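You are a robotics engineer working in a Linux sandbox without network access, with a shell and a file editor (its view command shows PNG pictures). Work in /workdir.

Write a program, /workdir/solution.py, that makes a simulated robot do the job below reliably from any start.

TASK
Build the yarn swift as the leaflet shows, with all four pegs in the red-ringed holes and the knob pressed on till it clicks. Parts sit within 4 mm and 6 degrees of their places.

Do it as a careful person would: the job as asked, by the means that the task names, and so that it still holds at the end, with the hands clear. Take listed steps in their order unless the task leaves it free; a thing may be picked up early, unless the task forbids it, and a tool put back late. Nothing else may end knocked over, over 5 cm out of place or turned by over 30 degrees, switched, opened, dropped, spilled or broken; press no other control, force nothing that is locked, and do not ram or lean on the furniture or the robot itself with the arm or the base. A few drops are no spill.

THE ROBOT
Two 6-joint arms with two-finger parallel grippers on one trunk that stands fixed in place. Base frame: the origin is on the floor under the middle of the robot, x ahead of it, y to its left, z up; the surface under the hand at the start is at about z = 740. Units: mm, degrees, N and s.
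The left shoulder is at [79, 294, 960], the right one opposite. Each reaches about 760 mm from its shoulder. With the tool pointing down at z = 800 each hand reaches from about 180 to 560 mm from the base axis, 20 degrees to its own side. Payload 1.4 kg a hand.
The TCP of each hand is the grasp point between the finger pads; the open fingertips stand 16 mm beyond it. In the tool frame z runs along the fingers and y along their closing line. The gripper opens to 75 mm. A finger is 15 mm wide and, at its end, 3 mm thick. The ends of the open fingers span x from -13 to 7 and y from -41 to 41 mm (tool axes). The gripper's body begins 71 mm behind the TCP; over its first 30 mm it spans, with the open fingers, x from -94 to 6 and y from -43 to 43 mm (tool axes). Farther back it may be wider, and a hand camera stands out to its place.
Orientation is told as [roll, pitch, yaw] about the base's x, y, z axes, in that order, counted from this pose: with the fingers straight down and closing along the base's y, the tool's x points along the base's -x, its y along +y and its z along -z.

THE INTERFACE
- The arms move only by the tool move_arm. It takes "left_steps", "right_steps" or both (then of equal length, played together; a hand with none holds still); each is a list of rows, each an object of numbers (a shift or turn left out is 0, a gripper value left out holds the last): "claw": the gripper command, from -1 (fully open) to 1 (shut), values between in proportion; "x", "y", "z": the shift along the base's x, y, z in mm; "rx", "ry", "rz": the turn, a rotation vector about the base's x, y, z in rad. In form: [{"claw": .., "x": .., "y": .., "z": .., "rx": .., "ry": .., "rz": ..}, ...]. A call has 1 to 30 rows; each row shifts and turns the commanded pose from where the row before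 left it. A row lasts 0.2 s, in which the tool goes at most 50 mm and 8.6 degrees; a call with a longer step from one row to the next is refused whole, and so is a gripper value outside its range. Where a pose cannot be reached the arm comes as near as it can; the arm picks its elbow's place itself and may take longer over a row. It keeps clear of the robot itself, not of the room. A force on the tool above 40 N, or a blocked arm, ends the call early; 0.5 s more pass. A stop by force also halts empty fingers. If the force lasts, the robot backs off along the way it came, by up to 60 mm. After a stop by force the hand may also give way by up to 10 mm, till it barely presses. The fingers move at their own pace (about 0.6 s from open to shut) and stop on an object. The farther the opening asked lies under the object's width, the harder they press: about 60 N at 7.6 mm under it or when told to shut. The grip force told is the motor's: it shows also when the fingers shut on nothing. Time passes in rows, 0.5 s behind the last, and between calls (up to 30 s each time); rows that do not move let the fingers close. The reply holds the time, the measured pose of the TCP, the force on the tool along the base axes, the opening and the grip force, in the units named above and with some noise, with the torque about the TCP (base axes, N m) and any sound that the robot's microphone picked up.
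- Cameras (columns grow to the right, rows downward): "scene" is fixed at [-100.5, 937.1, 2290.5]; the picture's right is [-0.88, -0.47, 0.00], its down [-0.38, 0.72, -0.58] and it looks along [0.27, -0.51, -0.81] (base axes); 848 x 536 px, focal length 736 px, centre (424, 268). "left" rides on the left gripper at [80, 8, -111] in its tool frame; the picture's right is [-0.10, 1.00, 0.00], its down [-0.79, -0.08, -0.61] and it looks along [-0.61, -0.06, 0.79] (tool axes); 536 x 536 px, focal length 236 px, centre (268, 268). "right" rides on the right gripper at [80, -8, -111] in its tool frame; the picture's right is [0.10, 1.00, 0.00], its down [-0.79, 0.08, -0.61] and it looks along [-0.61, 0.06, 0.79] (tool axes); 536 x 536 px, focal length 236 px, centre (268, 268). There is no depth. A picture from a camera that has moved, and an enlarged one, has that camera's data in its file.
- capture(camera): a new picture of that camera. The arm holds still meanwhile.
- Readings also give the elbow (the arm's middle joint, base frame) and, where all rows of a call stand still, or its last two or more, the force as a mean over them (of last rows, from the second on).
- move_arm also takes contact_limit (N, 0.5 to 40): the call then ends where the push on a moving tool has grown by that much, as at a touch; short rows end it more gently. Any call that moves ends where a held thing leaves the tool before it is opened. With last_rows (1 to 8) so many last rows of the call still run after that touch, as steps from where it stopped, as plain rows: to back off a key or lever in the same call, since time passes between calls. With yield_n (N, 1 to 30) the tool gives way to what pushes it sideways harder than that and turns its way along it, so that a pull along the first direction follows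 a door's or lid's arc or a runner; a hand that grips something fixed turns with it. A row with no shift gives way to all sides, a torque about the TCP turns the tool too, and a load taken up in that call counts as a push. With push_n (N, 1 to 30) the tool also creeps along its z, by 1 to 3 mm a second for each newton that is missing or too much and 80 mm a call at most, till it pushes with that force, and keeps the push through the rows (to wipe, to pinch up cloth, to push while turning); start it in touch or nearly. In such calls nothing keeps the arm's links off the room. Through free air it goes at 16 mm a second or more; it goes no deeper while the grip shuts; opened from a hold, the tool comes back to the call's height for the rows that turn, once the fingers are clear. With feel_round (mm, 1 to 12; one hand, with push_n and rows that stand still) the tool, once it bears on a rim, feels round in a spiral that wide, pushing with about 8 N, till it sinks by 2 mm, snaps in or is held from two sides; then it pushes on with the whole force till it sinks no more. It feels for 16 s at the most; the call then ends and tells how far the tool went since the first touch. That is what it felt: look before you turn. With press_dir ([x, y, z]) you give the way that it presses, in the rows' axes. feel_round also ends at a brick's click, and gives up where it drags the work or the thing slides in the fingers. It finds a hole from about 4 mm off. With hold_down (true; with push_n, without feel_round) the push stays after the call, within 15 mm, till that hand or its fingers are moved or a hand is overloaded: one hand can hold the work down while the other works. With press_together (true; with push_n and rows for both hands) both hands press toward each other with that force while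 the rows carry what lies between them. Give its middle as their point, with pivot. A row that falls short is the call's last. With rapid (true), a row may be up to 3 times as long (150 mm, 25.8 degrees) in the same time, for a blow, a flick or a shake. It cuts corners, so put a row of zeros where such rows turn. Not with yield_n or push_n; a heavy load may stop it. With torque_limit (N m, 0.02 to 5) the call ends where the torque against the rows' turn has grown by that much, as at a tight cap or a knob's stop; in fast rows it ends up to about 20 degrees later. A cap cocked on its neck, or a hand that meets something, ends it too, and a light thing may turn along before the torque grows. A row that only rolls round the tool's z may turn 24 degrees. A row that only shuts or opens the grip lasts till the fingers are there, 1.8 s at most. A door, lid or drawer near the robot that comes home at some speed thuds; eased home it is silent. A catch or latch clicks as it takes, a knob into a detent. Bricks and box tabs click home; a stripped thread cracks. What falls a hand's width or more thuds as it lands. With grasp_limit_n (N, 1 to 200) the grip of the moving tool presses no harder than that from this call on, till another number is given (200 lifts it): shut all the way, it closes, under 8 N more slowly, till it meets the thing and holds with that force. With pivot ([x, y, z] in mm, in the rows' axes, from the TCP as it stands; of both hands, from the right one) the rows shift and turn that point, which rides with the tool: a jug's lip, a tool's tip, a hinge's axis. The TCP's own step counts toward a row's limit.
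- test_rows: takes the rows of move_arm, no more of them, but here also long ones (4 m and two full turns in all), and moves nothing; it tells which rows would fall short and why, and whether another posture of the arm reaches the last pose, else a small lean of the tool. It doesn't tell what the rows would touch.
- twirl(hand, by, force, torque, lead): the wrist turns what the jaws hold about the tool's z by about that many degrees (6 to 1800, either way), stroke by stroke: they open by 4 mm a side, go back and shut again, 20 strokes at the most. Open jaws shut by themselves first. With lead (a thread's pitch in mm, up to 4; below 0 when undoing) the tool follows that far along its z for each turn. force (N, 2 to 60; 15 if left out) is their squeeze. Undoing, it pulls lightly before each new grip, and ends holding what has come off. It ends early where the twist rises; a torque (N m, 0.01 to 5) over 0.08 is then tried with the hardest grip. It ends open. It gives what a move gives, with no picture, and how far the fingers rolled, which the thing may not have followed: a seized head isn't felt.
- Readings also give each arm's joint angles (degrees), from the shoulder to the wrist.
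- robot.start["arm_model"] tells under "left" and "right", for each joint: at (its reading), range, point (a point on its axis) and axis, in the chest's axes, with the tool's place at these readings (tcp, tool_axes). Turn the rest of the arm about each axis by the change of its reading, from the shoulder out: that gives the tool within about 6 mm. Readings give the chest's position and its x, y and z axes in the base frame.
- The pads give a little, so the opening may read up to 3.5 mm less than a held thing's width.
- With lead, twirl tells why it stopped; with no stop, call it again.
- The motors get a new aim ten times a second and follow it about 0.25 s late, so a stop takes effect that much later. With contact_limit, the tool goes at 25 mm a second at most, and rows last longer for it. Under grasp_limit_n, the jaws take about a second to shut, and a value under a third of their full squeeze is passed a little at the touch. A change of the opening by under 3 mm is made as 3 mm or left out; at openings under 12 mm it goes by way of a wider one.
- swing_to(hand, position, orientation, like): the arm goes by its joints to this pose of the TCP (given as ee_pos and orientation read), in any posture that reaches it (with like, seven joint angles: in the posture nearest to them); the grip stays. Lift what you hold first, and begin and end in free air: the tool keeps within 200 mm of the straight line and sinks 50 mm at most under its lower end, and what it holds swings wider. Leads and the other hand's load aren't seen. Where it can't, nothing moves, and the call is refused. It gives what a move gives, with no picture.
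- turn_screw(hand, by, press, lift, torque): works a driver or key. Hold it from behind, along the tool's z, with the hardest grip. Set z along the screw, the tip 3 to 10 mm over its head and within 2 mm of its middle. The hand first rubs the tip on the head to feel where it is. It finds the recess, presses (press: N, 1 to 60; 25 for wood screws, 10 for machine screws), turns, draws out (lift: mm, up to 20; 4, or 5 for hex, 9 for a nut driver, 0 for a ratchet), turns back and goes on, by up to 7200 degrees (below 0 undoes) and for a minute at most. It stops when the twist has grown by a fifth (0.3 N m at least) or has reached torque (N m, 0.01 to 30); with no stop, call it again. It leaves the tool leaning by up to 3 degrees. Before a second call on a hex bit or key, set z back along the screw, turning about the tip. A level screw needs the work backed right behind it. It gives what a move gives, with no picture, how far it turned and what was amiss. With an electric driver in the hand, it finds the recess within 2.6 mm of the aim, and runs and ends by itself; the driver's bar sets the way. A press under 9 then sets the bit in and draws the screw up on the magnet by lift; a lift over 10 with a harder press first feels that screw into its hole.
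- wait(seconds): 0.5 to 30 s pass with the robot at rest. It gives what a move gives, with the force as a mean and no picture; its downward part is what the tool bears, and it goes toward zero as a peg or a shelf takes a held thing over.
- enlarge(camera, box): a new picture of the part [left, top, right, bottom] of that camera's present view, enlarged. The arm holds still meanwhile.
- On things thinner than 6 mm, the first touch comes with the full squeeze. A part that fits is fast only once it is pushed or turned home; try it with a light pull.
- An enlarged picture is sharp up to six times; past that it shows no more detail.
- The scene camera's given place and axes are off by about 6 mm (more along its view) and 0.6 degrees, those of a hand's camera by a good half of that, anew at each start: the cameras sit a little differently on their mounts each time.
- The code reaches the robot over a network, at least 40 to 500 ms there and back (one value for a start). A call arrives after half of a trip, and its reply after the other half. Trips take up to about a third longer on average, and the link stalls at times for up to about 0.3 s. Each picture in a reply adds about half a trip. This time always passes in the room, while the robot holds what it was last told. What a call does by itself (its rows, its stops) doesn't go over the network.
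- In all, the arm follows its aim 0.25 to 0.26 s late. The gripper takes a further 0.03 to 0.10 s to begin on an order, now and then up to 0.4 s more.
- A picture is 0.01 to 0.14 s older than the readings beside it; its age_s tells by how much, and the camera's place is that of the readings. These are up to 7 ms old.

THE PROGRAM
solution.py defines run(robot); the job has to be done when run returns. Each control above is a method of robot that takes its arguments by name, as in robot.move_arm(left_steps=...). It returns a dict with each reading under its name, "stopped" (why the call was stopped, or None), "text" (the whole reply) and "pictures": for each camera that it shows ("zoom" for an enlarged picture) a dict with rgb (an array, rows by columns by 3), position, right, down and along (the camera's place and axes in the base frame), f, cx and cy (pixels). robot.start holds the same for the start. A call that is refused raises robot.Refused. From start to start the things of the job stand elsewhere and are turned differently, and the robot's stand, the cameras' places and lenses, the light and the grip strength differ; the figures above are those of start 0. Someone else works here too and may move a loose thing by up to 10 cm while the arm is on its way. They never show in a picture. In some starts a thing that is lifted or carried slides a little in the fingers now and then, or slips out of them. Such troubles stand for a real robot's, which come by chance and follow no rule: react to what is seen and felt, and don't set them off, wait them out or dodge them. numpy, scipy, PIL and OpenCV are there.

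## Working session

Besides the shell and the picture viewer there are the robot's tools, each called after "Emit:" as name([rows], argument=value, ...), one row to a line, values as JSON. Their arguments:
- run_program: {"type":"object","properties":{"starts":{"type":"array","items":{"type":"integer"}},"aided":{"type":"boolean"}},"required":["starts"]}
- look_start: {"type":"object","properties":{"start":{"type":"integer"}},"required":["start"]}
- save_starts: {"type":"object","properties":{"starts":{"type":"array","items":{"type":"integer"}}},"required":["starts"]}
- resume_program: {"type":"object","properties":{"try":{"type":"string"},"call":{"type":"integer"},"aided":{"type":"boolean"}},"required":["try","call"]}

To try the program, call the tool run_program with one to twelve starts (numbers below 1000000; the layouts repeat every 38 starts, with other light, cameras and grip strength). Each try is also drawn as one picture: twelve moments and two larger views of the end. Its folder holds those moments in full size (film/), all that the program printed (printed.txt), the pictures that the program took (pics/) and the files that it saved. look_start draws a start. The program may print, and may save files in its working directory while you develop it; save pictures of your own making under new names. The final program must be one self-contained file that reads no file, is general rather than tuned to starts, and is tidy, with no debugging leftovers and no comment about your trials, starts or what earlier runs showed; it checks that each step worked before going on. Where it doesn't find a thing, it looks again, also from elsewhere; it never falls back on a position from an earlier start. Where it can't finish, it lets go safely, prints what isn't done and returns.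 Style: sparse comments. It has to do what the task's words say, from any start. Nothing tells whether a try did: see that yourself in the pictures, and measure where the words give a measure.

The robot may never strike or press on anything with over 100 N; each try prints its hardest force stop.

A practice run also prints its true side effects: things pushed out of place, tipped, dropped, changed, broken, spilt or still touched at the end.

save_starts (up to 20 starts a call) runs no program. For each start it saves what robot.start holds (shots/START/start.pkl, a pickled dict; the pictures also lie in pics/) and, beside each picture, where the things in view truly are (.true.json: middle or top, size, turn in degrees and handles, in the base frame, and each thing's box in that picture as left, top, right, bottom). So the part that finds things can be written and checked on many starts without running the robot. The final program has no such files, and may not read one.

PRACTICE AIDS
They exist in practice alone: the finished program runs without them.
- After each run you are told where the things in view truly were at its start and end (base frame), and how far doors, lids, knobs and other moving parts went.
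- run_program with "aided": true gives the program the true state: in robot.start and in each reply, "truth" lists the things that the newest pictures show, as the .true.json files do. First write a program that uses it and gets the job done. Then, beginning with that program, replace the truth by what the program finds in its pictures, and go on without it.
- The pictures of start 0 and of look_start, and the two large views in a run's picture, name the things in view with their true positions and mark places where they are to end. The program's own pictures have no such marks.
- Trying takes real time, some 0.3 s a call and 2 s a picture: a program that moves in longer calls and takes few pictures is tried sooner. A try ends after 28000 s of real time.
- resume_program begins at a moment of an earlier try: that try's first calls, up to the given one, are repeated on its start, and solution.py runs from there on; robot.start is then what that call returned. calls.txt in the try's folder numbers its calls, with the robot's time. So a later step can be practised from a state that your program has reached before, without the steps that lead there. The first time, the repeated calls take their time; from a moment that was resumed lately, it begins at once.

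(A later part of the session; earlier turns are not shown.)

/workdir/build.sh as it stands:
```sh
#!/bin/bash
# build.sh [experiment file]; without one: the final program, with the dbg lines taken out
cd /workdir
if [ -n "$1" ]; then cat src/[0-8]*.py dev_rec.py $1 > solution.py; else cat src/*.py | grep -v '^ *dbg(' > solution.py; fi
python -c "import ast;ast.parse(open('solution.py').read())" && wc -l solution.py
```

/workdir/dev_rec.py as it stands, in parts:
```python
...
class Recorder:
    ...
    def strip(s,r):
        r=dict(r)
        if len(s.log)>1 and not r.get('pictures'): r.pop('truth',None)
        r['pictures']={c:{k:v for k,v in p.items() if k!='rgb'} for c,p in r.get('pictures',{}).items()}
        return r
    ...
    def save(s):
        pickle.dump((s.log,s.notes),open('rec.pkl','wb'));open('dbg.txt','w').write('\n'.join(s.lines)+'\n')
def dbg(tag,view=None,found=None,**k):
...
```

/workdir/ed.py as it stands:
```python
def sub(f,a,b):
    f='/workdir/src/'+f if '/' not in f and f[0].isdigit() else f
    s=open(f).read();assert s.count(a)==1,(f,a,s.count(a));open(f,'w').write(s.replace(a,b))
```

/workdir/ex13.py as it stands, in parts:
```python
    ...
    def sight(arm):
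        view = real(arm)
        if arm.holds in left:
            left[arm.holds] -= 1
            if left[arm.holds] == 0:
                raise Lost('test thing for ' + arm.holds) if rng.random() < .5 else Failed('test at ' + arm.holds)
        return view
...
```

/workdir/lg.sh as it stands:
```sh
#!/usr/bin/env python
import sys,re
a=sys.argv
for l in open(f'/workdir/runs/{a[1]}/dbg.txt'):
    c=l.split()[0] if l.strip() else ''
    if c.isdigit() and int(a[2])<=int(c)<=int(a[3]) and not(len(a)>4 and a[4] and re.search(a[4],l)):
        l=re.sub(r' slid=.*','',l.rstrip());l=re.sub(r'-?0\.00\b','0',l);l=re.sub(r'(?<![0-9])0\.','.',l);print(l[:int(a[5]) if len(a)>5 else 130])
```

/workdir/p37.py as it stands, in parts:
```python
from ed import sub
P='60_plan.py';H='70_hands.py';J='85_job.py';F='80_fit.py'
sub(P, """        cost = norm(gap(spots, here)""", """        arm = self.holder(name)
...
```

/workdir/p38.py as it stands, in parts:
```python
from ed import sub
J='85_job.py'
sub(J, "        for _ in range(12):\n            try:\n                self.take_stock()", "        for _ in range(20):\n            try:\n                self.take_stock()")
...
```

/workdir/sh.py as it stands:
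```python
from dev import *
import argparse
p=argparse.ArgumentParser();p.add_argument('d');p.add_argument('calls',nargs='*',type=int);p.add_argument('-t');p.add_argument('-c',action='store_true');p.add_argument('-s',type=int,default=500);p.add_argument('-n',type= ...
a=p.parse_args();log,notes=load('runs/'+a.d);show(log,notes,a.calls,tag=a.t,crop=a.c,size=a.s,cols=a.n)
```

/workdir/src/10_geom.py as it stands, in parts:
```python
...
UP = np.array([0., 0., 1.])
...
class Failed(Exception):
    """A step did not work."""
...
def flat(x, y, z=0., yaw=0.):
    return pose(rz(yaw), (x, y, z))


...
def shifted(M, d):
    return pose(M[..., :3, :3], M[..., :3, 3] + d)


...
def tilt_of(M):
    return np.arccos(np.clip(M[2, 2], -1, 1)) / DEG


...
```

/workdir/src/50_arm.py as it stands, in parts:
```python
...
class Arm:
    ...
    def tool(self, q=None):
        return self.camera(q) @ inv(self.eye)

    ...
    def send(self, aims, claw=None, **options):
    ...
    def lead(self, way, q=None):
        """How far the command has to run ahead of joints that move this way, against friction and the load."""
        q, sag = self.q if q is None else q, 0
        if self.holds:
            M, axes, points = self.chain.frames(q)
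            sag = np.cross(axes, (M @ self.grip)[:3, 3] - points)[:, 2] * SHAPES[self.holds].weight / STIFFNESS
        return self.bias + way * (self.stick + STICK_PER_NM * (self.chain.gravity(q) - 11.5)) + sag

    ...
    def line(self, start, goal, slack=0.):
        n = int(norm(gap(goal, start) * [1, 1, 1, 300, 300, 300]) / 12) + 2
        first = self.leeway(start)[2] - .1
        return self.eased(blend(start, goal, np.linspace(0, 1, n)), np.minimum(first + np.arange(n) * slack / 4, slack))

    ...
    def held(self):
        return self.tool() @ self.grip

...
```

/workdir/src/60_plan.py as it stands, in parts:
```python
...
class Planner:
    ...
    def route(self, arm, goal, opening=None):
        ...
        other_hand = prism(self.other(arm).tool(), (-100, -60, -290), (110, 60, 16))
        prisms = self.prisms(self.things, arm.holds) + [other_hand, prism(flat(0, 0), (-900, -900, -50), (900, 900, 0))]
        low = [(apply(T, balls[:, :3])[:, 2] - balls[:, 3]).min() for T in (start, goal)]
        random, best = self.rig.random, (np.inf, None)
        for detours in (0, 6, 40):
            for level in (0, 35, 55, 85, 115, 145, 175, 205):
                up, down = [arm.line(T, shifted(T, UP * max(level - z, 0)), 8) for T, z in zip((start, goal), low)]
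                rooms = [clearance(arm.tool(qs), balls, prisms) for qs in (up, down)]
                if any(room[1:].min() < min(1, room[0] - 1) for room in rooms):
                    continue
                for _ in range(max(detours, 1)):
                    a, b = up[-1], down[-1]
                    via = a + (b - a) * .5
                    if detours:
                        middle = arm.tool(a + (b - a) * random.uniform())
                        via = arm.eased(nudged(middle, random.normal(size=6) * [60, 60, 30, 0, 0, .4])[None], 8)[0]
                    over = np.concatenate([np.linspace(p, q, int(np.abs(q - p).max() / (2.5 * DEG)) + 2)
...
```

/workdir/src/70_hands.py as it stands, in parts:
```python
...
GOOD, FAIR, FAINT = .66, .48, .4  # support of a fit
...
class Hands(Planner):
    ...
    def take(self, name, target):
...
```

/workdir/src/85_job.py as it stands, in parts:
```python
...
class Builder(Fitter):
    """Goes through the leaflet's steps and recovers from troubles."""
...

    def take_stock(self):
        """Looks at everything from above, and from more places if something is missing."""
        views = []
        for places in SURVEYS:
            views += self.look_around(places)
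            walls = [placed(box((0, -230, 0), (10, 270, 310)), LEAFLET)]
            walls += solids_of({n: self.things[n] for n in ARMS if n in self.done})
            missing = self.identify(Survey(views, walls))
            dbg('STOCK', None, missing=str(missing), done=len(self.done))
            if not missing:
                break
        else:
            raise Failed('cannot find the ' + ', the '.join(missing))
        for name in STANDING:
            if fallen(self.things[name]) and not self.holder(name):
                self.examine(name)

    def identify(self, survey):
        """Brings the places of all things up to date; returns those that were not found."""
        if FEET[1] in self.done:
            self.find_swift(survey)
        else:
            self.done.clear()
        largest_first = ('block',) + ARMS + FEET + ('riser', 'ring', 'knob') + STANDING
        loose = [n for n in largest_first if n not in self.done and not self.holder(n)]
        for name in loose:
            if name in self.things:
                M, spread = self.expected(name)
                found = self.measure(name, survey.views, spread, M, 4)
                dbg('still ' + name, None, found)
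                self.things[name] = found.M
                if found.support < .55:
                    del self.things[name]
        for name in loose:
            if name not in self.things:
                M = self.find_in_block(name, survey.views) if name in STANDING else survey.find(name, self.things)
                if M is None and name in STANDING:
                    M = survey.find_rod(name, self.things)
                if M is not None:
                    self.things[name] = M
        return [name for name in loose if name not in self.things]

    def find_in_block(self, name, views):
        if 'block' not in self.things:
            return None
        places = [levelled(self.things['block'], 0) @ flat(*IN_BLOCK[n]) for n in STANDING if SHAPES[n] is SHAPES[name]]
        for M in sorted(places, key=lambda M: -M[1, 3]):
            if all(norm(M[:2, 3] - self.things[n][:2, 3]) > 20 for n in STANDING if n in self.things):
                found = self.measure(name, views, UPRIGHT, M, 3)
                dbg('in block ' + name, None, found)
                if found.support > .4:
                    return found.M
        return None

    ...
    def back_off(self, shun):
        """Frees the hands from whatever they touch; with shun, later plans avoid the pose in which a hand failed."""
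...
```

```bash
cd /workdir && cat src/40_shapes.py src/45_find.py
```

```text
# The parts' shapes, and fitting them to edges

def box(low, high):
    """A convex solid as rows (normal, offset) with normal . x <= offset inside."""
    return np.c_[np.r_[np.eye(3), -np.eye(3)], np.r_[high, np.negative(low)]]


def hull(points):
    return np.unique(np.round(ConvexHull(points).equations, 4), axis=0) * [1, 1, 1, -1]


def placed(solid, M):
    n = solid[:, :3] @ M[:3, :3].T
    return np.c_[n, solid[:, 3] + n @ M[:3, 3]]


def circle(n):
    a = (np.arange(n) + .5) * 2 * np.pi / n
    return np.c_[np.cos(a), np.sin(a), np.zeros(n)]


def hidden(X, eye, solids, grow):
    out = np.zeros(len(X), bool)
    for solid in solids:
        room = solid[:, 3] + grow - solid[:, :3] @ eye
        rate = (X - eye) @ solid[:, :3].T
        t = room / np.where(np.abs(rate) < 1e-9, 1e-9, rate)
        out |= np.where(rate < 0, t, 0).max(1) < np.where(rate < 0, 1, np.minimum(t, 1)).min(1)
    return out


class Shape:
    """Edges to be seen and convex solids, in a frame at the middle of the underside."""

    def __init__(self, colour, weight=0., lines=(), circles=(), profile=(), solids=()):
        self.colour, self.weight, self.lines, self.circles = colour, weight, np.array(lines, float), list(circles)
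        self.profile, self.solids = np.array(profile, float), list(solids)
        for (r0, z0, _), (r1, z1, _) in zip(self.profile[:-1], self.profile[1:]):
            if z1 > z0:
                self.solids.append(hull(np.r_[circle(20) * r0 + UP * z0, circle(20) * r1 + UP * z1]))
        if len(self.profile):
            r, z = self.profile[:, :2].max(0)
            self.size = np.array([2 * r, 2 * r, z])
        else:
            self.size = np.round(np.ptp(self.lines.reshape(-1, 3), axis=0))
        self.round = len(self.profile) > 0

    def contour(self, eye, step):
        """Points on the edges and on the outline seen from eye, with their directions."""
        pieces = []

        def line(a, b):
            n = max(1, int(norm(b - a) / step))
            pieces.append((a + (b - a) * (np.arange(n)[:, None] + .5) / n, np.tile(unit(b - a), (n, 1))))

        for a, b in self.lines:
            line(a, b)
        for x, z, r in self.circles:
            e = circle(max(10, int(2 * np.pi * r / step)))
            pieces.append((e * r + [x, 0, z], np.cross(UP, e)))
        slopes = unit(np.diff(self.profile[:, :2], axis=0)[:, ::-1] * [1, -1]) if self.round else ()
        for i in range(1, len(slopes)):
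            r, z, crease = self.profile[i]
            e = circle(max(10, int(2 * np.pi * r / step)))
            X = e * r + UP * z
            below, above = [((e * nr + UP * nz) * (eye - X)).sum(1) > 0 for nr, nz in slopes[i - 1:i + 1]]
            shown = (below != above) | (below & (crease > 0))
            pieces.append((X[shown], np.cross(UP, e)[shown]))
        for (nr, nz), (r0, z0, _), (r1, z1, _) in zip(slopes, self.profile[:-1], self.profile[1:]):
            c = (nr * r0 - nz * (eye[2] - z0)) / (nr * norm(eye[:2]) + 1e-9)
            for s in (1, -1):
                if abs(c) < 1 and z1 > z0:
                    a = np.arctan2(eye[1], eye[0]) + s * np.arccos(c)
                    e = np.array([np.cos(a), np.sin(a), 0])
                    line(e * r0 + UP * z0, e * r1 + UP * z1)
        X, D = [np.concatenate(p) for p in zip(*pieces)]
        seen = ~hidden(X, eye, self.solids, -.12)
        return X[seen], D[seen]


WOOD_WEIGHT = 5.9e-6  # N per cubic mm


def bar(colour, length, width, height, notch=0., up=True, circles=()):
    a, b, n, h = length / 2 - .1, width / 2 - .06, notch / 2, height
    low, mid, top = .2, h / 2 - .2, h - .2
    side = [(-a, low), (a, low), (a, top)] + [(n, top), (n, mid), (-n, mid), (-n, top)] * (notch > 0) + [(-a, top)]
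    side = [(x, z if up else h - z) for x, z in side]
    lines = [((x, -b, z), (x, b, z)) for x, z in side]
    lines += [((x, y, z), (u, y, w)) for y in (-b, b) for (x, z), (u, w) in zip(side, side[1:] + side[:1])]
    solids = [box((-a, -b, low), (-n, b, top)), box((n, -b, low), (a, b, top)),
              box((-a, -b, low if up else h - mid), (a, b, mid if up else top))]
    return Shape(colour, length * width * height * WOOD_WEIGHT, lines, circles, solids=solids)


def turned(colour, weight, profile, bore=0.):
    """A round part. Its profile lists radius, height and whether a crease shows there."""
    top = profile[-1][1]
    return Shape(colour, weight, circles=[(0, top, bore / 2)] * (bore > 0), profile=[(0, 0, 0), *profile, (0, top, 0)])


RED_HOLE = 155.
RINGS = [(s * x, z, r) for s in (1, -1) for x in (110, RED_HOLE, 200)
         for z, r in ((18.2, 12.3), (18.2, 6.4), (17.9, 4.9))]
PEGS = ('peg 1', 'peg 2', 'peg 3', 'peg 4')
SHAPES = {
    'lower foot': bar('dark', 240, 40, 24, 41, True, [(0, 11.8, 6.3)]),
    'upper foot': bar('dark', 240, 40, 24, 41, False, [(0, 23.9, 6.4)]),
    'lower arm': bar('light', 440, 32, 18, 33, True, [(0, 8.8, 6.4)] + RINGS),
    'upper arm': bar('light', 440, 32, 18, 33, False, [(0, 17.9, 6.45)] + RINGS),
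    'block': bar('light', 250, 50, 20),
    'riser': turned('light', .2, [(21, 0, 1), (21, 9, 1), (16, 14, 1), (16, 24, 1), (19, 27, 1), (19, 30, 1)], 12.4),
    'ring': turned('brass', .6, [(17.7, 0, 1), (17.7, 7.1, 1), (17.5, 8.05, 0)], 12.55),
    'knob': turned('red', .1, [(11, 0, 0), (14, 3, 0), (14, 14, 0), (11, 20, 1), (1, 22, 0)]),
    'spindle': turned('grey', .75, [(4.8, 0, 0), (6, 1.5, 0), (6, 77, 0), (5.4, 78, 1),
                                    (4, 78, 0), (4, 87.2, 0), (2.9, 88.9, 1)]),
    'peg': turned('dark', .1, [(3.5, 0, 0), (4.6, 1.5, 0), (4.6, 13, 0), (8.1, 13, 0), (8.1, 16, 0),
                               (6.65, 30, 0), (6.65, 80, 0), (8.85, 96, 0), (7.05, 102, 1), (1, 104, 0)]),
}
SHAPES.update({name: SHAPES['peg'] for name in PEGS})
# A spindle that lies mirrors the board in its flanks, so that from afar only the band between them shows.
GLEAM = turned('grey', 0, SHAPES['spindle'].profile[1:-1] * [.7, 1, 1])


def edge_candidates(view, uv, normal, reach):
    """Offsets and strengths of the three clearest edges along each normal."""
    if view.tones is None:
        view.tones = cv2.GaussianBlur((view.rgb.astype('f4') + 20) ** 2.2, (0, 0), .7)
    offsets = np.arange(-reach - 2, reach + 3)
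    along = normal[:, ::-1] * [-1, 1]
    points = uv[:, None] + offsets[:, None] * normal[:, None]
    tones = np.mean([sample(view.tones, points + k * along[:, None]) for k in (-1.5, 0, 1.5)], 0)
    slope = (tones[:, 2:] - tones[:, :-2]) / 2
    g = norm(slope, axis=-1)
    a, b, c = g[:, :-2], g[:, 1:-1], g[:, 2:]
    ratio = slope[:, 1:-1] / tones[:, 2:-2] / 2.2
    strength = np.sqrt(ratio.mean(-1) ** 2 + 3 * ratio.var(-1))
    peak = np.where((b > a) & (b >= c), strength, 0)
    where = offsets[2:-2] + np.clip((a - c) / np.minimum(2 * (a - 2 * b + c), -1e-6), -.5, .5)
    best = np.argsort(-peak, 1)[:, :3]
    return np.take_along_axis(where, best, 1), np.take_along_axis(peak, best, 1)


def edge_marks(shape, M, view, others, width):
    """Points on the shape's visible edges, each with the picture's edges within width mm of it; None if too few."""
    eye = view.C[:3, 3]
    nearest = view.depth(apply(M, shape.size * [[.3, 0, 1], [0, 0, .5], [-.3, 0, 1]])).min()
    per_mm = view.f / max(60, nearest)
    X, D = shape.contour(apply(inv(M), eye), max(4 / per_mm, shape.size.max() / 250))
    P = apply(M, X)
    uv = view.project(P)
    run = view.project(P + D @ M[:3, :3].T) - uv
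    ok = view.inside(uv, 4) & (view.depth(P) > 40) & (norm(run, axis=1) > .25 * view.f / view.depth(P))
    ok[ok] = ~(hidden(P[ok], eye, others, -.2) | hidden(P[ok], eye, view.screens, .8))
    if ok.sum() < 4:
        return None
    normal, soft = unit(run[ok])[:, ::-1] * [1, -1], max(width * per_mm, 2.5)
    where, strength = edge_candidates(view, uv[ok], normal, int(1.3 * soft + 1))
    trust = strength ** 2 / (strength ** 2 + .03 ** 2) * (1 + np.minimum(strength, .2) * 5) / 2
    return dict(view=view, X=X[ok], uv=uv[ok], normal=normal, where=where, soft=soft, trust=trust,
                lengthwise=(np.abs(D[ok, 0]) > .7) & (not shape.round))


def information(spread, M=np.eye(4)):
    """The information matrix of spreads in mm and degrees that are given along the axes of M."""
    R = np.kron(np.eye(2), M[:3, :3])
    return R @ np.diag((np.array(spread) * ([1] * 3 + [DEG] * 3)) ** -2.) @ R.T


class Fit:
    """A fitted pose. Its support is the share of its edges that show, lengthwise and crosswise ones counting alike."""

    def __init__(self, M, marks):
        self.M, self.marks = M, marks
        weight, lengthwise = [np.concatenate([[]] + [m[key] for m in marks]) for key in ('weight', 'lengthwise')]
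        groups = [g for g in (weight[lengthwise > 0], weight[lengthwise == 0]) if len(g) >= 12]
        self.count, self.support = len(weight), np.mean([g.mean() for g in groups] or [0])

    def at_middle(self):
        weights = [m['weight'][(np.abs(m['X'][:, 0]) < 24) & ~m['lengthwise']] for m in self.marks]
        return np.concatenate([[0]] + weights).mean()


def best_fit(fits):
    return max(fits, key=lambda found: found.support)


def fit(shape, M, spread, views, others=(), reach=4.):
    """The pose near M at which the shape's edges match the views. spread: mm and degrees, or an information matrix."""
    prior = information(spread) if np.ndim(spread) == 1 else spread
    if shape.round:
        prior = prior + 1e5 * np.outer(*[np.r_[0, 0, 0, M[:3, 2]]] * 2)
    first = M
    for width in (reach, max(reach / 2.5, .8), .5):
        marks = [m for m in (edge_marks(shape, M, view, others, width) for view in views) if m]
        for anneal in (.6, .45, .35, .3, .3):
            H, g = prior.copy(), prior @ gap(M, first)
            for m in marks:
                view, P = m['view'], apply(M, m['X'])
                uv, n = view.project(P), m['normal']
                r = ((uv - m['uv']) * n).sum(1)[:, None] - m['where']
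                w = m['trust'] * np.exp(-r ** 2 / (2 * (anneal * m['soft']) ** 2))
                total = w.sum(1) + 1e-9
                m['miss'], m['weight'] = (w * r).sum(1) / total, total / (total + .15)
                G = np.c_[n * view.f, -((uv - view.centre) * n).sum(1)] / view.depth(P)[:, None] @ view.C[:3, :3].T
                J = np.c_[G, np.cross(P - M[:3, 3], G)]
                weight = m['weight'] / (.3 * m['soft']) ** 2 / 4
                H += J.T @ (J * weight[:, None])
                g += J.T @ (weight * m['miss'])
            M = nudged(M, -np.linalg.solve(H, g))
    return Fit(M, marks)


# Finding the parts

# log red/green, log blue/green and log brightness, all against the board's, and their spreads
COLOURS = {'board': ((0, 0, 0), (.1, .08, .5)), 'grey': ((.33, -.32, .2), (.06, .06, 1)),
           'dark': ((.57, -.48, -.35), (.09, .08, .28)), 'light': ((.55, -.64, .25), (.07, .08, .28)),
           'brass': ((.58, -1.2, .15), (.1, .2, .45)), 'red': ((1.2, -.17, -.45), (.25, .13, .45))}
TWINS = {'lower foot': 'upper foot', 'upper foot': 'lower foot', 'lower arm': 'upper arm', 'upper arm': 'lower arm'}
CELL = 3.
CELLS = np.stack(np.meshgrid(np.arange(-420, 421, CELL), np.arange(-750, 751, CELL), 0., indexing='ij'), -1)[:, :, 0]
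TABLE_Z = -6.
LEVEL = np.array([2, 2, .12, .1, .1, 2.])
FREE = np.array([2, 2, 2, 3, 3, 2.])


def ground(xy):
    return np.where((np.abs(xy[..., :2]) < BOARD_HALF).all(-1), 0., TABLE_Z)


def colour_shares(rgb):
    tones = np.log(cv2.GaussianBlur(rgb.astype('f4'), (0, 0), 1) + 6)
    r, g, b = np.moveaxis(tones - np.median(tones[blue_mask(rgb)], 0), -1, 0)
    traits = np.stack([r - g, b - g, g], -1)
    misses = np.stack([(((traits - mean) / spread) ** 2).sum(-1) for mean, spread in COLOURS.values()], -1)
    likely = (1 + misses / 6) ** -4.5
    shares = likely / (likely.sum(-1, keepdims=True) + 1e-4)
    return dict(zip(COLOURS, np.moveaxis(shares, -1, 0).astype('f4')))


def outside(size, X):
    """How far points in a part's frame lie outside its footprint."""
    if size[0] == size[1]:
        return norm(X[..., :2], axis=-1) - size[0] / 2
    return (np.abs(X[..., :2]) - size[:2] / 2).max(-1)


def solids_of(things, *without):
    return [placed(solid, M) for name, M in things.items() if name not in without for solid in SHAPES[name].solids]


def aslant(shape, found, views, others):
    """A fit that lets the part lean on the board's edge or on another part, if that is clearly better than found."""
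    leans = np.r_[np.zeros((1, 3)), circle(6) * 10 / shape.size[[1, 0, 2]]]
    best = best_fit(fit(shape, found.M @ pose(rot(lean), UP * 2), [4, 4, 4, 8, 8, 2], views, others) for lean in leans)
    return best if best.support > max(found.support + .05, .6) else found


def lying_fit(shape, middle, views, others):
    """The best fit of a rod whose axis is roughly the x axis of middle, either way round."""
    starts = [on_its_side(middle @ flat(x, y, 0, turn + end), shape.size[2], 0)
              for x in (-2, 2) for y in (-2, 0, 2) for turn in (-3, 3) for end in (0, 180)]
    return best_fit(fit(shape, M, LEVEL * [2, 2, 1, 1, 1, 2], views, others, 2.3) for M in starts)


class Survey:
    """Finds things by their colours in maps made from several views, and makes sure of them by their edges."""

    def __init__(self, views, walls=()):
        self.views, self.shares, self.open = views, [colour_shares(view.rgb) for view in views], []
        for view in views:
            uv = np.stack(np.meshgrid(*[np.arange(2., n, 4) for n in view.size]), -1)
            covered = hidden(view.on_plane(uv).reshape(-1, 3), view.C[:3, 3], view.screens + list(walls), 2)
            self.open.append(cv2.resize(1 - covered.reshape(uv.shape[:2]).astype('f4'), tuple(view.size)))

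    def map(self, mix, z):
        """From -1 to 1: how far all views agree on this mix of colours at height z; 0 where none sees it."""
        X, total, weights = CELLS + UP * z, 0, 1e-6
        for view, shares, clear in zip(self.views, self.shares, self.open):
            uv = view.project(X)
            seen = view.inside(uv, 2) & (view.depth(X) > 60) & (sample(clear, uv) > .9)
            weight = seen * (300 / norm(X - view.C[:3, 3], axis=-1)) ** 3
            total = total + weight * np.log(sample(sum(shares[c] * k for c, k in mix.items()), uv) + .15)
            weights = weights + weight
        return ((np.exp(total / weights) - .65) * 2 * np.minimum(weights / .1, 1)).astype('f4')

    def board_middle(self):
        evidence = self.map({'board': 1}, 0) - self.map({'grey': 1}, 0)
        middles = [np.array([x, y, 0.]) for x in range(-150, 151, 50) for y in range(-250, 251, 50)]
        return max(middles, key=lambda m: evidence[outside(2 * BOARD_HALF, CELLS - m) < 0].sum())

    def candidates(self, colour, size, things, count):
        mix = {colour: 1, **{'dark': {'light': .6, 'grey': .6}, 'light': {'dark': .5, 'grey': .3}}.get(colour, {})}
        evidence = self.map(mix, min(size[2], 18) if colour == 'red' else size[2])
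        if colour == 'grey':
            evidence = cv2.morphologyEx(evidence, cv2.MORPH_TOPHAT, np.ones((7, 7))) - 1
        for name, M in things.items():
            if M[2, 3] < size[2] + 8:
                evidence[outside(SHAPES[name].size, apply(inv(M), CELLS)) < 3] = -.5
        steps = np.arange(-size[0] // 2 // CELL - 5, size[0] // 2 // CELL + 6) * CELL
        patch = np.stack(np.meshgrid(steps - steps.mean(), steps - steps.mean(), 0., indexing='ij'), -1)[:, :, 0]
        best, turns = np.full(evidence.shape, -9.), np.zeros(evidence.shape)
        for turn in [0] if size[0] == size[1] else np.arange(0, 180, 900 / size[0]):
            d = outside(size, patch @ rz(turn))
            body, rim = d < -1, (d > 2) & (d < 12)
            kernel = body / body.sum() - .6 * rim / rim.sum()
            score = cv2.filter2D(evidence, -1, kernel.astype('f4'), borderType=cv2.BORDER_CONSTANT)
            turns[score > best], best = turn, np.maximum(best, score)
        beyond = outside(2 * BOARD_HALF, CELLS)
        best = np.where(beyond > (-8 if colour == 'grey' else 100), -9, best - np.clip(beyond / 100, 0, .7))
        for _ in range(count):
            k = np.unravel_index(best.argmax(), best.shape)
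            if best[k] < .1:
                return
            M = flat(*CELLS[k][:2], ground(CELLS[k]), turns[k])
            yield M
            best[outside(size, apply(inv(M), CELLS)) < 4] = -9

    def settled(self, name, M, others):
        """The best fit near M of a part that lies flat or, over the board's edge, aslant."""
        shape = SHAPES[name]
        starts = [M] + [M @ flat(d, 0) for d in (-9, 9) if not shape.round]
        found = best_fit(fit(shape, start, LEVEL * [3, 3, 1, 1, 1, 1], self.views, others, 5) for start in starts)
        if found.support > .25 and (outside(2 * BOARD_HALF, M[:3, 3]) > -15 or found.support < .6):
            return aslant(shape, found, self.views, others)
        return found

    def find_rod(self, name, things):
        """The pose of a spindle or peg that lies or stands loose, or None."""
        shape, fits = SHAPES[name], []
        width, _, length = shape.size
        others = solids_of(things)
        lying = GLEAM if name == 'spindle' else shape
        for M in self.candidates(shape.colour, np.array([length, width, width * .7]), things, 2):
            fits.append(lying_fit(lying, shifted(M, UP * width / 2), self.views, others))
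        rods = {n: M for n, M in things.items() if SHAPES[n].size[2] > 50}
        for floor in (0, 22):
            for M in self.candidates(shape.colour, np.array([width, width, length + floor - 3]), rods, 4):
                starts = [shifted(M, d + UP * floor) for d in np.r_[np.zeros((1, 3)), circle(5) * 4]]
                fits.append(best_fit(fit(shape, start, [3, 3, 2, 1, 1, 1], self.views, others, 3) for start in starts))
        dbg('rod ' + name, None, fits=str([(f.M[:3, 3].round().tolist(), round(tilt_of(f.M)), round(f.support, 2), f.count) for f in fits]))
        fits = [found for found in fits if found.count > 100 and found.support > .53]
        return best_fit(fits).M if fits else None

    def find(self, name, things):
        """The part's pose among the other things, or None."""
        shape, others, best = SHAPES[name], solids_of(things), (.42, None)
        for M in self.candidates(shape.colour, shape.size, things, 3 + 2 * shape.round):
            found = self.settled(name, M, others)
            score = found.support
            if name in TWINS and TWINS[name] not in things and score > best[0]:
                twin = fit(SHAPES[TWINS[name]], found.M, LEVEL, self.views, others, 2)
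                dbg('twin', None, own=found.at_middle(), twin=twin.at_middle(), score=0)
                score -= 3 * max(twin.at_middle() - found.at_middle(), 0)
            dbg('candidate ' + name, None, at=found.M[:3, 3], yaw=yaw_of(found.M), sup=found.support, score=score)
            if score > best[0] and found.count > 30:
                best = score, found.M
            if shape.round and best[0] > .7:
                break
        return best[1]
```

```bash
cd /workdir && ./lg.sh 032_start116 604 625 'trim|hover|rest|survey' 150; python sh.py 032_start116 594 -s 500 -n 2; ls runs/032_start116
```

```text
619 swift sup .72/435 moved=[-.11 .06 .47 -.11 -.29 .11]
619 find arm sup .75/2432 moved=[.07 -.11 -.11 .13 -.17 -.16]
619 find arm sup .79/2115 moved=[-.44 -.22 .29 -.52 .63 -.61]
619 built peg 1 v618 sup .76/138 miss=[.31 .02 -.52 -.19 -.04 0]
619 built peg 2 v618 sup .69/235 miss=[-.01 .14 -1.09 -.03 .32 0]
619 built peg 3 v618 sup .75/130 miss=[.10 -.29 .05 .11 -.13 0]
619 still block sup .79/614
619 still knob sup .82/115
619 still peg 4 sup .25/95
619 in block peg 4 sup .20/330
619 in block peg 4 sup .24/229
619 in block peg 4 sup .25/95
619 in block peg 4 sup .73/100
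619 STOCK missing=[] done=10
619 SITE at=[19.57 -18.47] yaw=114.75 moves=[]
619 take peg 4 hand=right cost=.01 roll=0
622 loose peg 4 v622 sup .73/268 moved=[.27 -.53 -.02 -.19 -.08 0]
622 over err=[-2.63 -.89 67.26 .83 .13 -.25]
625 loose peg 4 v625 sup .75/562 moved=[.04 .06 -.05 -.14 -.08 0]
625 at grip miss=[.63 .29 1.56 -.06 .40 .07]
calls.txt
dbg.txt
film
film.png
pics
printed.txt
rec.pkl
solution.py
```

View /workdir/pics/a.png

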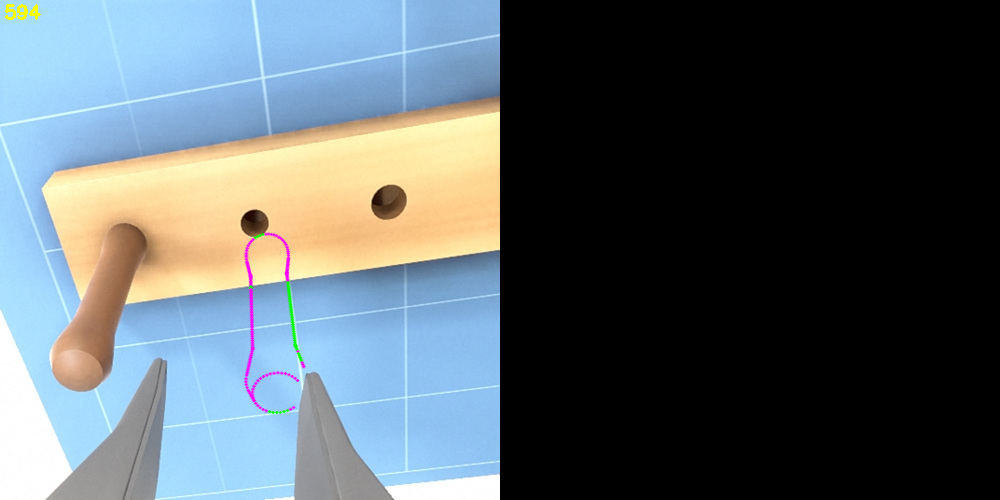

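```bash
cd /workdir && grep -n "peg" runs/032_start116/dbg.txt | grep -v "held\|DEPTH\|TRIAL" | cut -d: -f2- | cut -c1-120 | awk '$1>=440' | head -50; cat ex13.py | head -40
```

```text
448 take peg 1 hand=right cost=2.15 roll=0
452 loose peg 1 v452 sup 0.78/210 moved=[0.33 0.34 -0.04 0.02 -0.14 0.00]
455 loose peg 1 v455 sup 0.79/331 moved=[-0.01 -0.01 0.04 0.02 -0.18 0.00]
464 TROUBLE e=test at peg 1
479 still peg 2 sup 0.83/23 
479 still peg 3 sup 0.00/0 
479 still peg 4 sup 0.00/0 
479 in block peg 3 sup 0.25/44 
479 in block peg 3 sup 0.00/0 
479 in block peg 3 sup 0.00/0 
479 rod peg 3 fits=[([-192.0, -234.0, 3.0], 90, np.float64(0.6), 47), ([-192.0, -74.0, 3.0], 90, np.float64(0.62), 44), 
479 in block peg 4 sup 0.25/44 
479 in block peg 4 sup 0.00/0 
479 in block peg 4 sup 0.00/0 
479 rod peg 4 fits=[([-192.0, -234.0, 3.0], 90, np.float64(0.6), 47), ([-192.0, -74.0, 3.0], 90, np.float64(0.62), 44), 
479 STOCK missing=['peg 3', 'peg 4'] done=7
488 still peg 2 sup 0.81/60 
488 in block peg 3 sup 0.26/80 
488 in block peg 3 sup 0.73/37 
488 in block peg 4 sup 0.26/80 
488 in block peg 4 sup 0.75/35 
505 built peg 1 v505 sup 0.77/199 miss=[0.21 1.00 -1.04 -0.75 -0.08 0.00]
505 take peg 2 hand=right cost=2.21 roll=0
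509 loose peg 2 v509 sup 0.80/237 moved=[0.38 0.49 -0.04 -0.02 -0.12 -0.00]
513 loose peg 2 v513 sup 0.80/481 moved=[-0.01 -0.01 0.04 -0.02 -0.11 -0.00]
532 built peg 2 v532 sup 0.79/232 miss=[0.73 0.54 -0.78 -0.16 0.11 -0.00]
532 take peg 3 hand=right cost=0.05 roll=0
535 loose peg 3 v535 sup 0.72/271 moved=[0.01 0.26 -0.03 0.13 -0.07 -0.00]
538 loose peg 3 v538 sup 0.74/569 moved=[0.07 -0.08 -0.08 0.08 -0.08 -0.00]
551 TROUBLE e=the test thing for peg 3 is not where it was
566 built peg 1 v565 sup 0.77/78 miss=[0.17 0.05 -0.64 -0.01 0.11 -0.00]
566 built peg 2 v565 sup 0.74/63 miss=[0.21 0.54 -0.65 -0.23 -0.00 -0.00]
566 still peg 4 sup 0.00/0 
566 in block peg 4 sup 0.25/42 
566 in block peg 4 sup 0.36/23 
566 in block peg 4 sup 0.00/0 
566 in block peg 4 sup 0.00/0 
566 rod peg 4 fits=[([-193.0, -243.0, 3.0], 90, np.float64(0.6), 49), ([-192.0, -85.0, 3.0], 90, np.float64(0.63), 44), 
566 STOCK missing=['peg 4'] done=9
575 built peg 1 v574 sup 0.73/183 miss=[0.06 0.19 -0.58 0.03 0.10 -0.00]
575 built peg 2 v574 sup 0.73/90 miss=[0.11 0.64 -0.87 -0.06 0.03 -0.00]
575 in block peg 4 sup 0.26/78 
575 in block peg 4 sup 0.32/60 
575 in block peg 4 sup 0.44/37 
590 built peg 3 v590 sup 0.79/245 miss=[0.67 0.95 -0.55 0.54 -0.31 0.00]
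590 take peg 4 hand=right cost=0.00 roll=0
594 loose peg 4 v594 sup 0.24/227 moved=[13.80 4.16 0.01 -0.40 2.00 -0.00]
594 TROUBLE e=the peg 4 is not where it was
619 built peg 1 v618 sup 0.76/138 miss=[0.31 0.02 -0.52 -0.19 -0.04 -0.00]
619 built peg 2 v618 sup 0.69/235 miss=[-0.01 0.14 -1.09 -0.03 0.32 0.00]


def run(robot):
    robot = Recorder(robot)
    job = robot.job = Builder(robot)
    rng = np.random.default_rng(int(abs(robot.start['left_ee_pos'][0]) * 10))
    left = {n: rng.integers(2, 6) for n in STEPS if rng.random() < .6}
    real = job.sight

    def sight(arm):
        view = real(arm)
        if arm.holds in left:
            left[arm.holds] -= 1
            if left[arm.holds] == 0:
                raise Lost('test thing for ' + arm.holds) if rng.random() < .5 else Failed('test at ' + arm.holds)
        return view
    job.sight = sight
    try:
        if job.build():
            print('The swift is built.')
        else:
            job.give_up()
    except Exception:
        print(traceback.format_exc()[-900:])
    finally:
        print('calls', len(robot.log), 'time', robot.log[-1][2].get('time'), 'cpu %.0f' % time.process_time())
        robot.save()
```

```bash
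cd /workdir && python - <<'E'
import glob,re,numpy as np
from collections import defaultdict
S=defaultdict(list)
for f in glob.glob('runs/03[0-3]_*/dbg.txt')+glob.glob('runs/02[3-5]_*/dbg.txt'):
    for l in open(f):
        m=re.match(r'(\d+) (in block|still) (.*?) sup ([\d.]+)/(\d+)',l)
        if m: S[m[2],re.sub(r' \d','',m[3])].append((float(m[4]),int(m[5]),f[5:-8],int(m[1])))
for k,v in sorted(S.items()):
    s=np.array([x[0] for x in v]);print(k,len(v),np.histogram(s,[0,.01,.3,.4,.5,.55,.6,.7,1])[0],[x for x in v if .38<x[0]<.6][:4], 'lowcount',sum(x[1]<40 for x in v))
E
```

```text
('in block', 'peg') 357 [ 42  17   2   1   0   0   6 289] [(0.44, 37, '032_start116', 575)] lowcount 62
('in block', 'spindle') 92 [ 0  1 21  0  1  0 57 12] [(0.53, 43, '033_start128', 89)] lowcount 0
('still', 'block') 180 [  0   0   0   0   0   0   3 177] [] lowcount 0
('still', 'knob') 115 [  0   2   0   0   0   0   9 104] [] lowcount 17
('still', 'lower arm') 79 [ 0  0  0  0  0  0  0 79] [] lowcount 0
('still', 'lower foot') 16 [ 0  2  1  0  0  0  0 13] [] lowcount 0
('still', 'peg') 401 [ 17   1   0   0   0   0  14 369] [] lowcount 39
('still', 'ring') 75 [ 0  1  0  0  0  0  1 73] [] lowcount 6
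('still', 'riser') 46 [ 0  2  0  0  0  0  3 41] [] lowcount 0
('still', 'spindle') 18 [ 0  0  0  0  1  1 12  4] [(0.58, 176, '030_start78', 91), (0.54, 43, '033_start128', 89)] lowcount 0
('still', 'upper arm') 85 [ 0  0  0  0  0  0  2 83] [] lowcount 0
('still', 'upper foot') 11 [0 2 1 0 0 0 0 8] [] lowcount 0
```

```bash
cd /workdir && grep -l "in block spindle sup 0.3" runs/0[23]*/dbg.txt | tr '\n' ' '; f=$(grep -l "in block spindle sup 0.3" runs/0[23]*/dbg.txt | tail -1); grep -n "spindle\|STOCK\|TROUBLE" $f | cut -c1-140 | head -12; grep -h "STOCK" runs/03[0-3]*/dbg.txt | grep -v "missing=\[\]" | cut -c1-100
```

```text
runs/025_start10/dbg.txt runs/027_start1/dbg.txt 43:20 in block spindle sup 0.71/288 
44:20 STOCK missing=[] done=0
151:109 take spindle hand=right cost=0.24 roll=0
153:114 loose spindle v114 sup 0.70/205 moved=[0.25 0.02 -0.01 0.04 -0.43 0.00]
155:117 loose spindle v117 sup 0.71/423 moved=[0.26 0.15 -0.01 0.16 -0.58 -0.00]
159:123 TROUBLE e=dropped on purpose
181:148 in block spindle sup 0.30/287 
182:148 rod spindle at=[65.20 -93.57 6.08] tilt=89.97 sup=0.65 count=181
183:148 rod spindle at=[-65.08 -54.55 6.02] tilt=89.98 sup=0.54 count=108
184:148 rod spindle at=[99.10 -41.36 -1.86] tilt=0.52 sup=0.20 count=286
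185:148 rod spindle at=[128.89 157.49 -2.68] tilt=0.44 sup=0.21 count=317
186:148 rod spindle at=[148.00 -99.18 -1.92] tilt=0.24 sup=0.19 count=284
319 STOCK missing=['peg 2', 'peg 3', 'peg 4'] done=6
392 STOCK missing=['peg 3', 'peg 4'] done=7
314 STOCK missing=['peg 4'] done=6
135 STOCK missing=['peg 2', 'peg 3', 'peg 4'] done=2
334 STOCK missing=['peg 2', 'peg 3', 'peg 4'] done=5
479 STOCK missing=['peg 3', 'peg 4'] done=7
566 STOCK missing=['peg 4'] done=9
20 STOCK missing=['block', 'peg 3', 'peg 4'] done=0
20 STOCK missing=['upper foot'] done=0
```

```bash
cd /workdir && for d in runs/01[5-9]_* runs/02[0-5]_* runs/03[0-3]_*; do if [ -f $d/dbg.txt ]; then python - $d <<'E'
import sys,re
d=sys.argv[1];takes=[];prev=''
for l in open(d+'/dbg.txt'):
    m=re.match(r'(\d+) take (.*?) hand=(\w+)',l)
    if m: takes.append((m[2],m[3],int(m[1])))
    if 'TROUBLE' in l and ('left the tool' in l or 'slipped' in l):
        print(d[5:],len(takes),takes[-1],l.split()[0],prev[:40].strip())
    if '!!' not in l: prev=l
E
fi; done
```

```text
016_start2 4 ('upper foot', 'right', 88) 99 97 gripped v97 sup 0.84/373 moved=[0.52
021_start23 5 ('ring', 'left', 134) 147 146 gripped v146 sup 0.85/133 moved=[0.4
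023_start43 1 ('upper arm', 'right', 20) 32 28 gripped v28 sup 0.85/262 moved=[-1.38
024_start52 10 ('upper arm', 'right', 285) 297 295 gripped v295 sup 0.86/292 moved=[-0.
024_start55 1 ('lower arm', 'left', 20) 29 28 gripped v28 sup 0.80/330 moved=[-1.03
025_start10 4 ('spindle', 'right', 110) 125 125 rest moved=[-0.00 -0.02 -0.15 0.26 0
030_start82 7 ('lower arm', 'left', 199) 209 208 gripped v208 sup 0.79/319 moved=[-0.
030_start82 9 ('upper arm', 'right', 266) 277 276 gripped v276 sup 0.85/364 moved=[0.1
030_start86 7 ('upper arm', 'right', 205) 216 215 gripped v215 sup 0.80/525 moved=[-0.
031_start91 1 ('lower foot', 'right', 20) 30 28 gripped v28 sup 0.80/354 moved=[-0.90
033_start130 4 ('upper foot', 'left', 95) 111 108 gripped v108 sup 0.64/401 moved=[2.0
```

```bash
cd /workdir && cp -r src src_033 && python - <<'E'
from ed import sub
import inspect,ed
print(inspect.getsource(ed))
E
```

```text
def sub(f,a,b):
    f='/workdir/src/'+f if '/' not in f and f[0].isdigit() else f
    s=open(f).read();assert s.count(a)==1,(f,a,s.count(a));open(f,'w').write(s.replace(a,b))
```

```bash
cd /workdir && python - <<'E'
from ed import sub
sub('85_job.py',"""        \"\"\"Looks at everything from above, and from more places if something is missing.\"\"\"
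        views = []
""","""        \"\"\"Looks at everything from above, and from more places if something is missing.\"\"\"
        views, known = [], dict(self.things)
""")
sub('85_job.py',"""        else:
            raise Failed('cannot find the ' + ', the '.join(missing))
""","""        else:
            if not self.busy() or any(name not in known for name in missing):
                raise Failed('cannot find the ' + ', the '.join(missing))
            self.things.update({name: known[name] for name in missing})
""")
sub('85_job.py',"""    def take_stock(self):
""","""    def busy(self):
        \"\"\"While a hand holds a part, its side may be out of sight. What lay there is measured before it is taken.\"\"\"
        return any(arm.holds for arm in self.arms)

    def take_stock(self):
""")
sub('85_job.py',"""                dbg('still ' + name, None, found)
""","""                dbg('still ' + name, None, found)
                if found.count < 30 and self.busy():
                    continue
""")
sub('85_job.py',"if found.support > .4:","if found.support > FAIR:")
sub('60_plan.py',"min(1, room[0] - 1)","min(1, room[0] - 2)")
E
sed -n 14,75p src/85_job.py
```

```text
        print('Trouble:', trouble)


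class Builder(Fitter):
    """Goes through the leaflet's steps and recovers from troubles."""

    def __init__(self, robot):
        super().__init__(Rig(robot))
        self.site, self.holes, self.clicked = None, {}, False

    def busy(self):
        """While a hand holds a part, its side may be out of sight. What lay there is measured before it is taken."""
        return any(arm.holds for arm in self.arms)

    def take_stock(self):
        """Looks at everything from above, and from more places if something is missing."""
        views, known = [], dict(self.things)
        for places in SURVEYS:
            views += self.look_around(places)
            walls = [placed(box((0, -230, 0), (10, 270, 310)), LEAFLET)]
            walls += solids_of({n: self.things[n] for n in ARMS if n in self.done})
            missing = self.identify(Survey(views, walls))
            dbg('STOCK', None, missing=str(missing), done=len(self.done))
            if not missing:
                break
        else:
            if not self.busy() or any(name not in known for name in missing):
                raise Failed('cannot find the ' + ', the '.join(missing))
            self.things.update({name: known[name] for name in missing})
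        for name in STANDING:
            if fallen(self.things[name]) and not self.holder(name):
                self.examine(name)

    def identify(self, survey):
        """Brings the places of all things up to date; returns those that were not found."""
        if FEET[1] in self.done:
            self.find_swift(survey)
        else:
            self.done.clear()
        largest_first = ('block',) + ARMS + FEET + ('riser', 'ring', 'knob') + STANDING
        loose = [n for n in largest_first if n not in self.done and not self.holder(n)]
        for name in loose:
            if name in self.things:
                M, spread = self.expected(name)
                found = self.measure(name, survey.views, spread, M, 4)
                dbg('still ' + name, None, found)
                if found.count < 30 and self.busy():
                    continue
                self.things[name] = found.M
                if found.support < .55:
                    del self.things[name]
        for name in loose:
            if name not in self.things:
                M = self.find_in_block(name, survey.views) if name in STANDING else survey.find(name, self.things)
                if M is None and name in STANDING:
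                    M = survey.find_rod(name, self.things)
                if M is not None:
                    self.things[name] = M
        return [name for name in loose if name not in self.things]

    def find_in_block(self, name, views):
        if 'block' not in self.things:
```

```bash
cd /workdir && cat ex12.py | head -30; cat > ex14.py <<'E'


def run(robot):
    robot = Recorder(robot)
    job = robot.job = Builder(robot)
    rng = np.random.default_rng(int(abs(robot.start['left_ee_pos'][0]) * 1000 + robot.start['pictures']['scene']['rgb'].sum()) % 100000)
    try:
        job.take_stock()
        target = flat(-40, -20, 4)
        things = {n: M for n, M in job.things.items()}
        arm = job.take('spindle', None)
        h = rng.uniform(3, 50)
        M = arm.tool()
        qs = arm.line(M, shifted(M, UP * (h + 40)))
        k = int(len(qs) * h / (h + 40)) + 1
        arm.send(qs[1:k + 1] + arm.lead(np.sign(qs[-1] - qs[0])))
        print('drop from', arm.held()[:3, 3].round())
        arm.holds = None
        arm.send(qs[k + 1:] + arm.lead(np.sign(qs[-1] - qs[0])), 15)
        del job.things['spindle']
        job.back_off(False)
        job.take_stock()
        print('found', job.things['spindle'][:3, 3].round(), round(tilt_of(job.things['spindle'])))
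        arm = job.take('spindle', shifted(target, UP * 40))
        job.sight(arm)
        print('HELD', arm.opening)
    except Exception as e:
        print(repr(e))
    finally:
        print('calls', len(robot.log))
        robot.save()
E
./build.sh ex14.py
```

```text
def run(robot):
    robot = Recorder(robot)
    job = robot.job = Builder(robot)
    rng = np.random.default_rng(int(robot.start['pictures']['scene']['rgb'].sum()) % 100000)
    fit_part, dropped = job.fit_part, []

    def patched(name):
        if name == 'spindle' and not dropped:
            dropped.append(name)
            arm = job.take(name, None)
            a, b = job.things[name][:3, 3], job.things['lower foot'][:3, 3]
            for _ in range(200):
                p = a + (b - a) * rng.uniform(.2, .7) + [rng.uniform(-90, 10), 0, 0]
                if clearance(flat(*p[:2])[None], np.array([[0, 0, 10, 10.]]), job.prisms(job.things, name))[0] > 55: break
            T = shifted(arm.tool(), (p - a) * [1, 1, 0] - UP * 5)
            T = nudged(T, np.r_[0, 0, 0, rz(rng.uniform(0, 360))[:, 0] * 14 * DEG])
            job.travel(arm, T)
            print('drop from', arm.held()[:3, 3].round())
            arm.holds = None
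            arm.claw(50)
            del job.things[name]
            raise Failed('dropped on purpose')
        fit_part(name)
        if name == 'spindle':
            raise KeyboardInterrupt
    job.fit_part = patched
    try:
        job.build()
2421 solution.py
```

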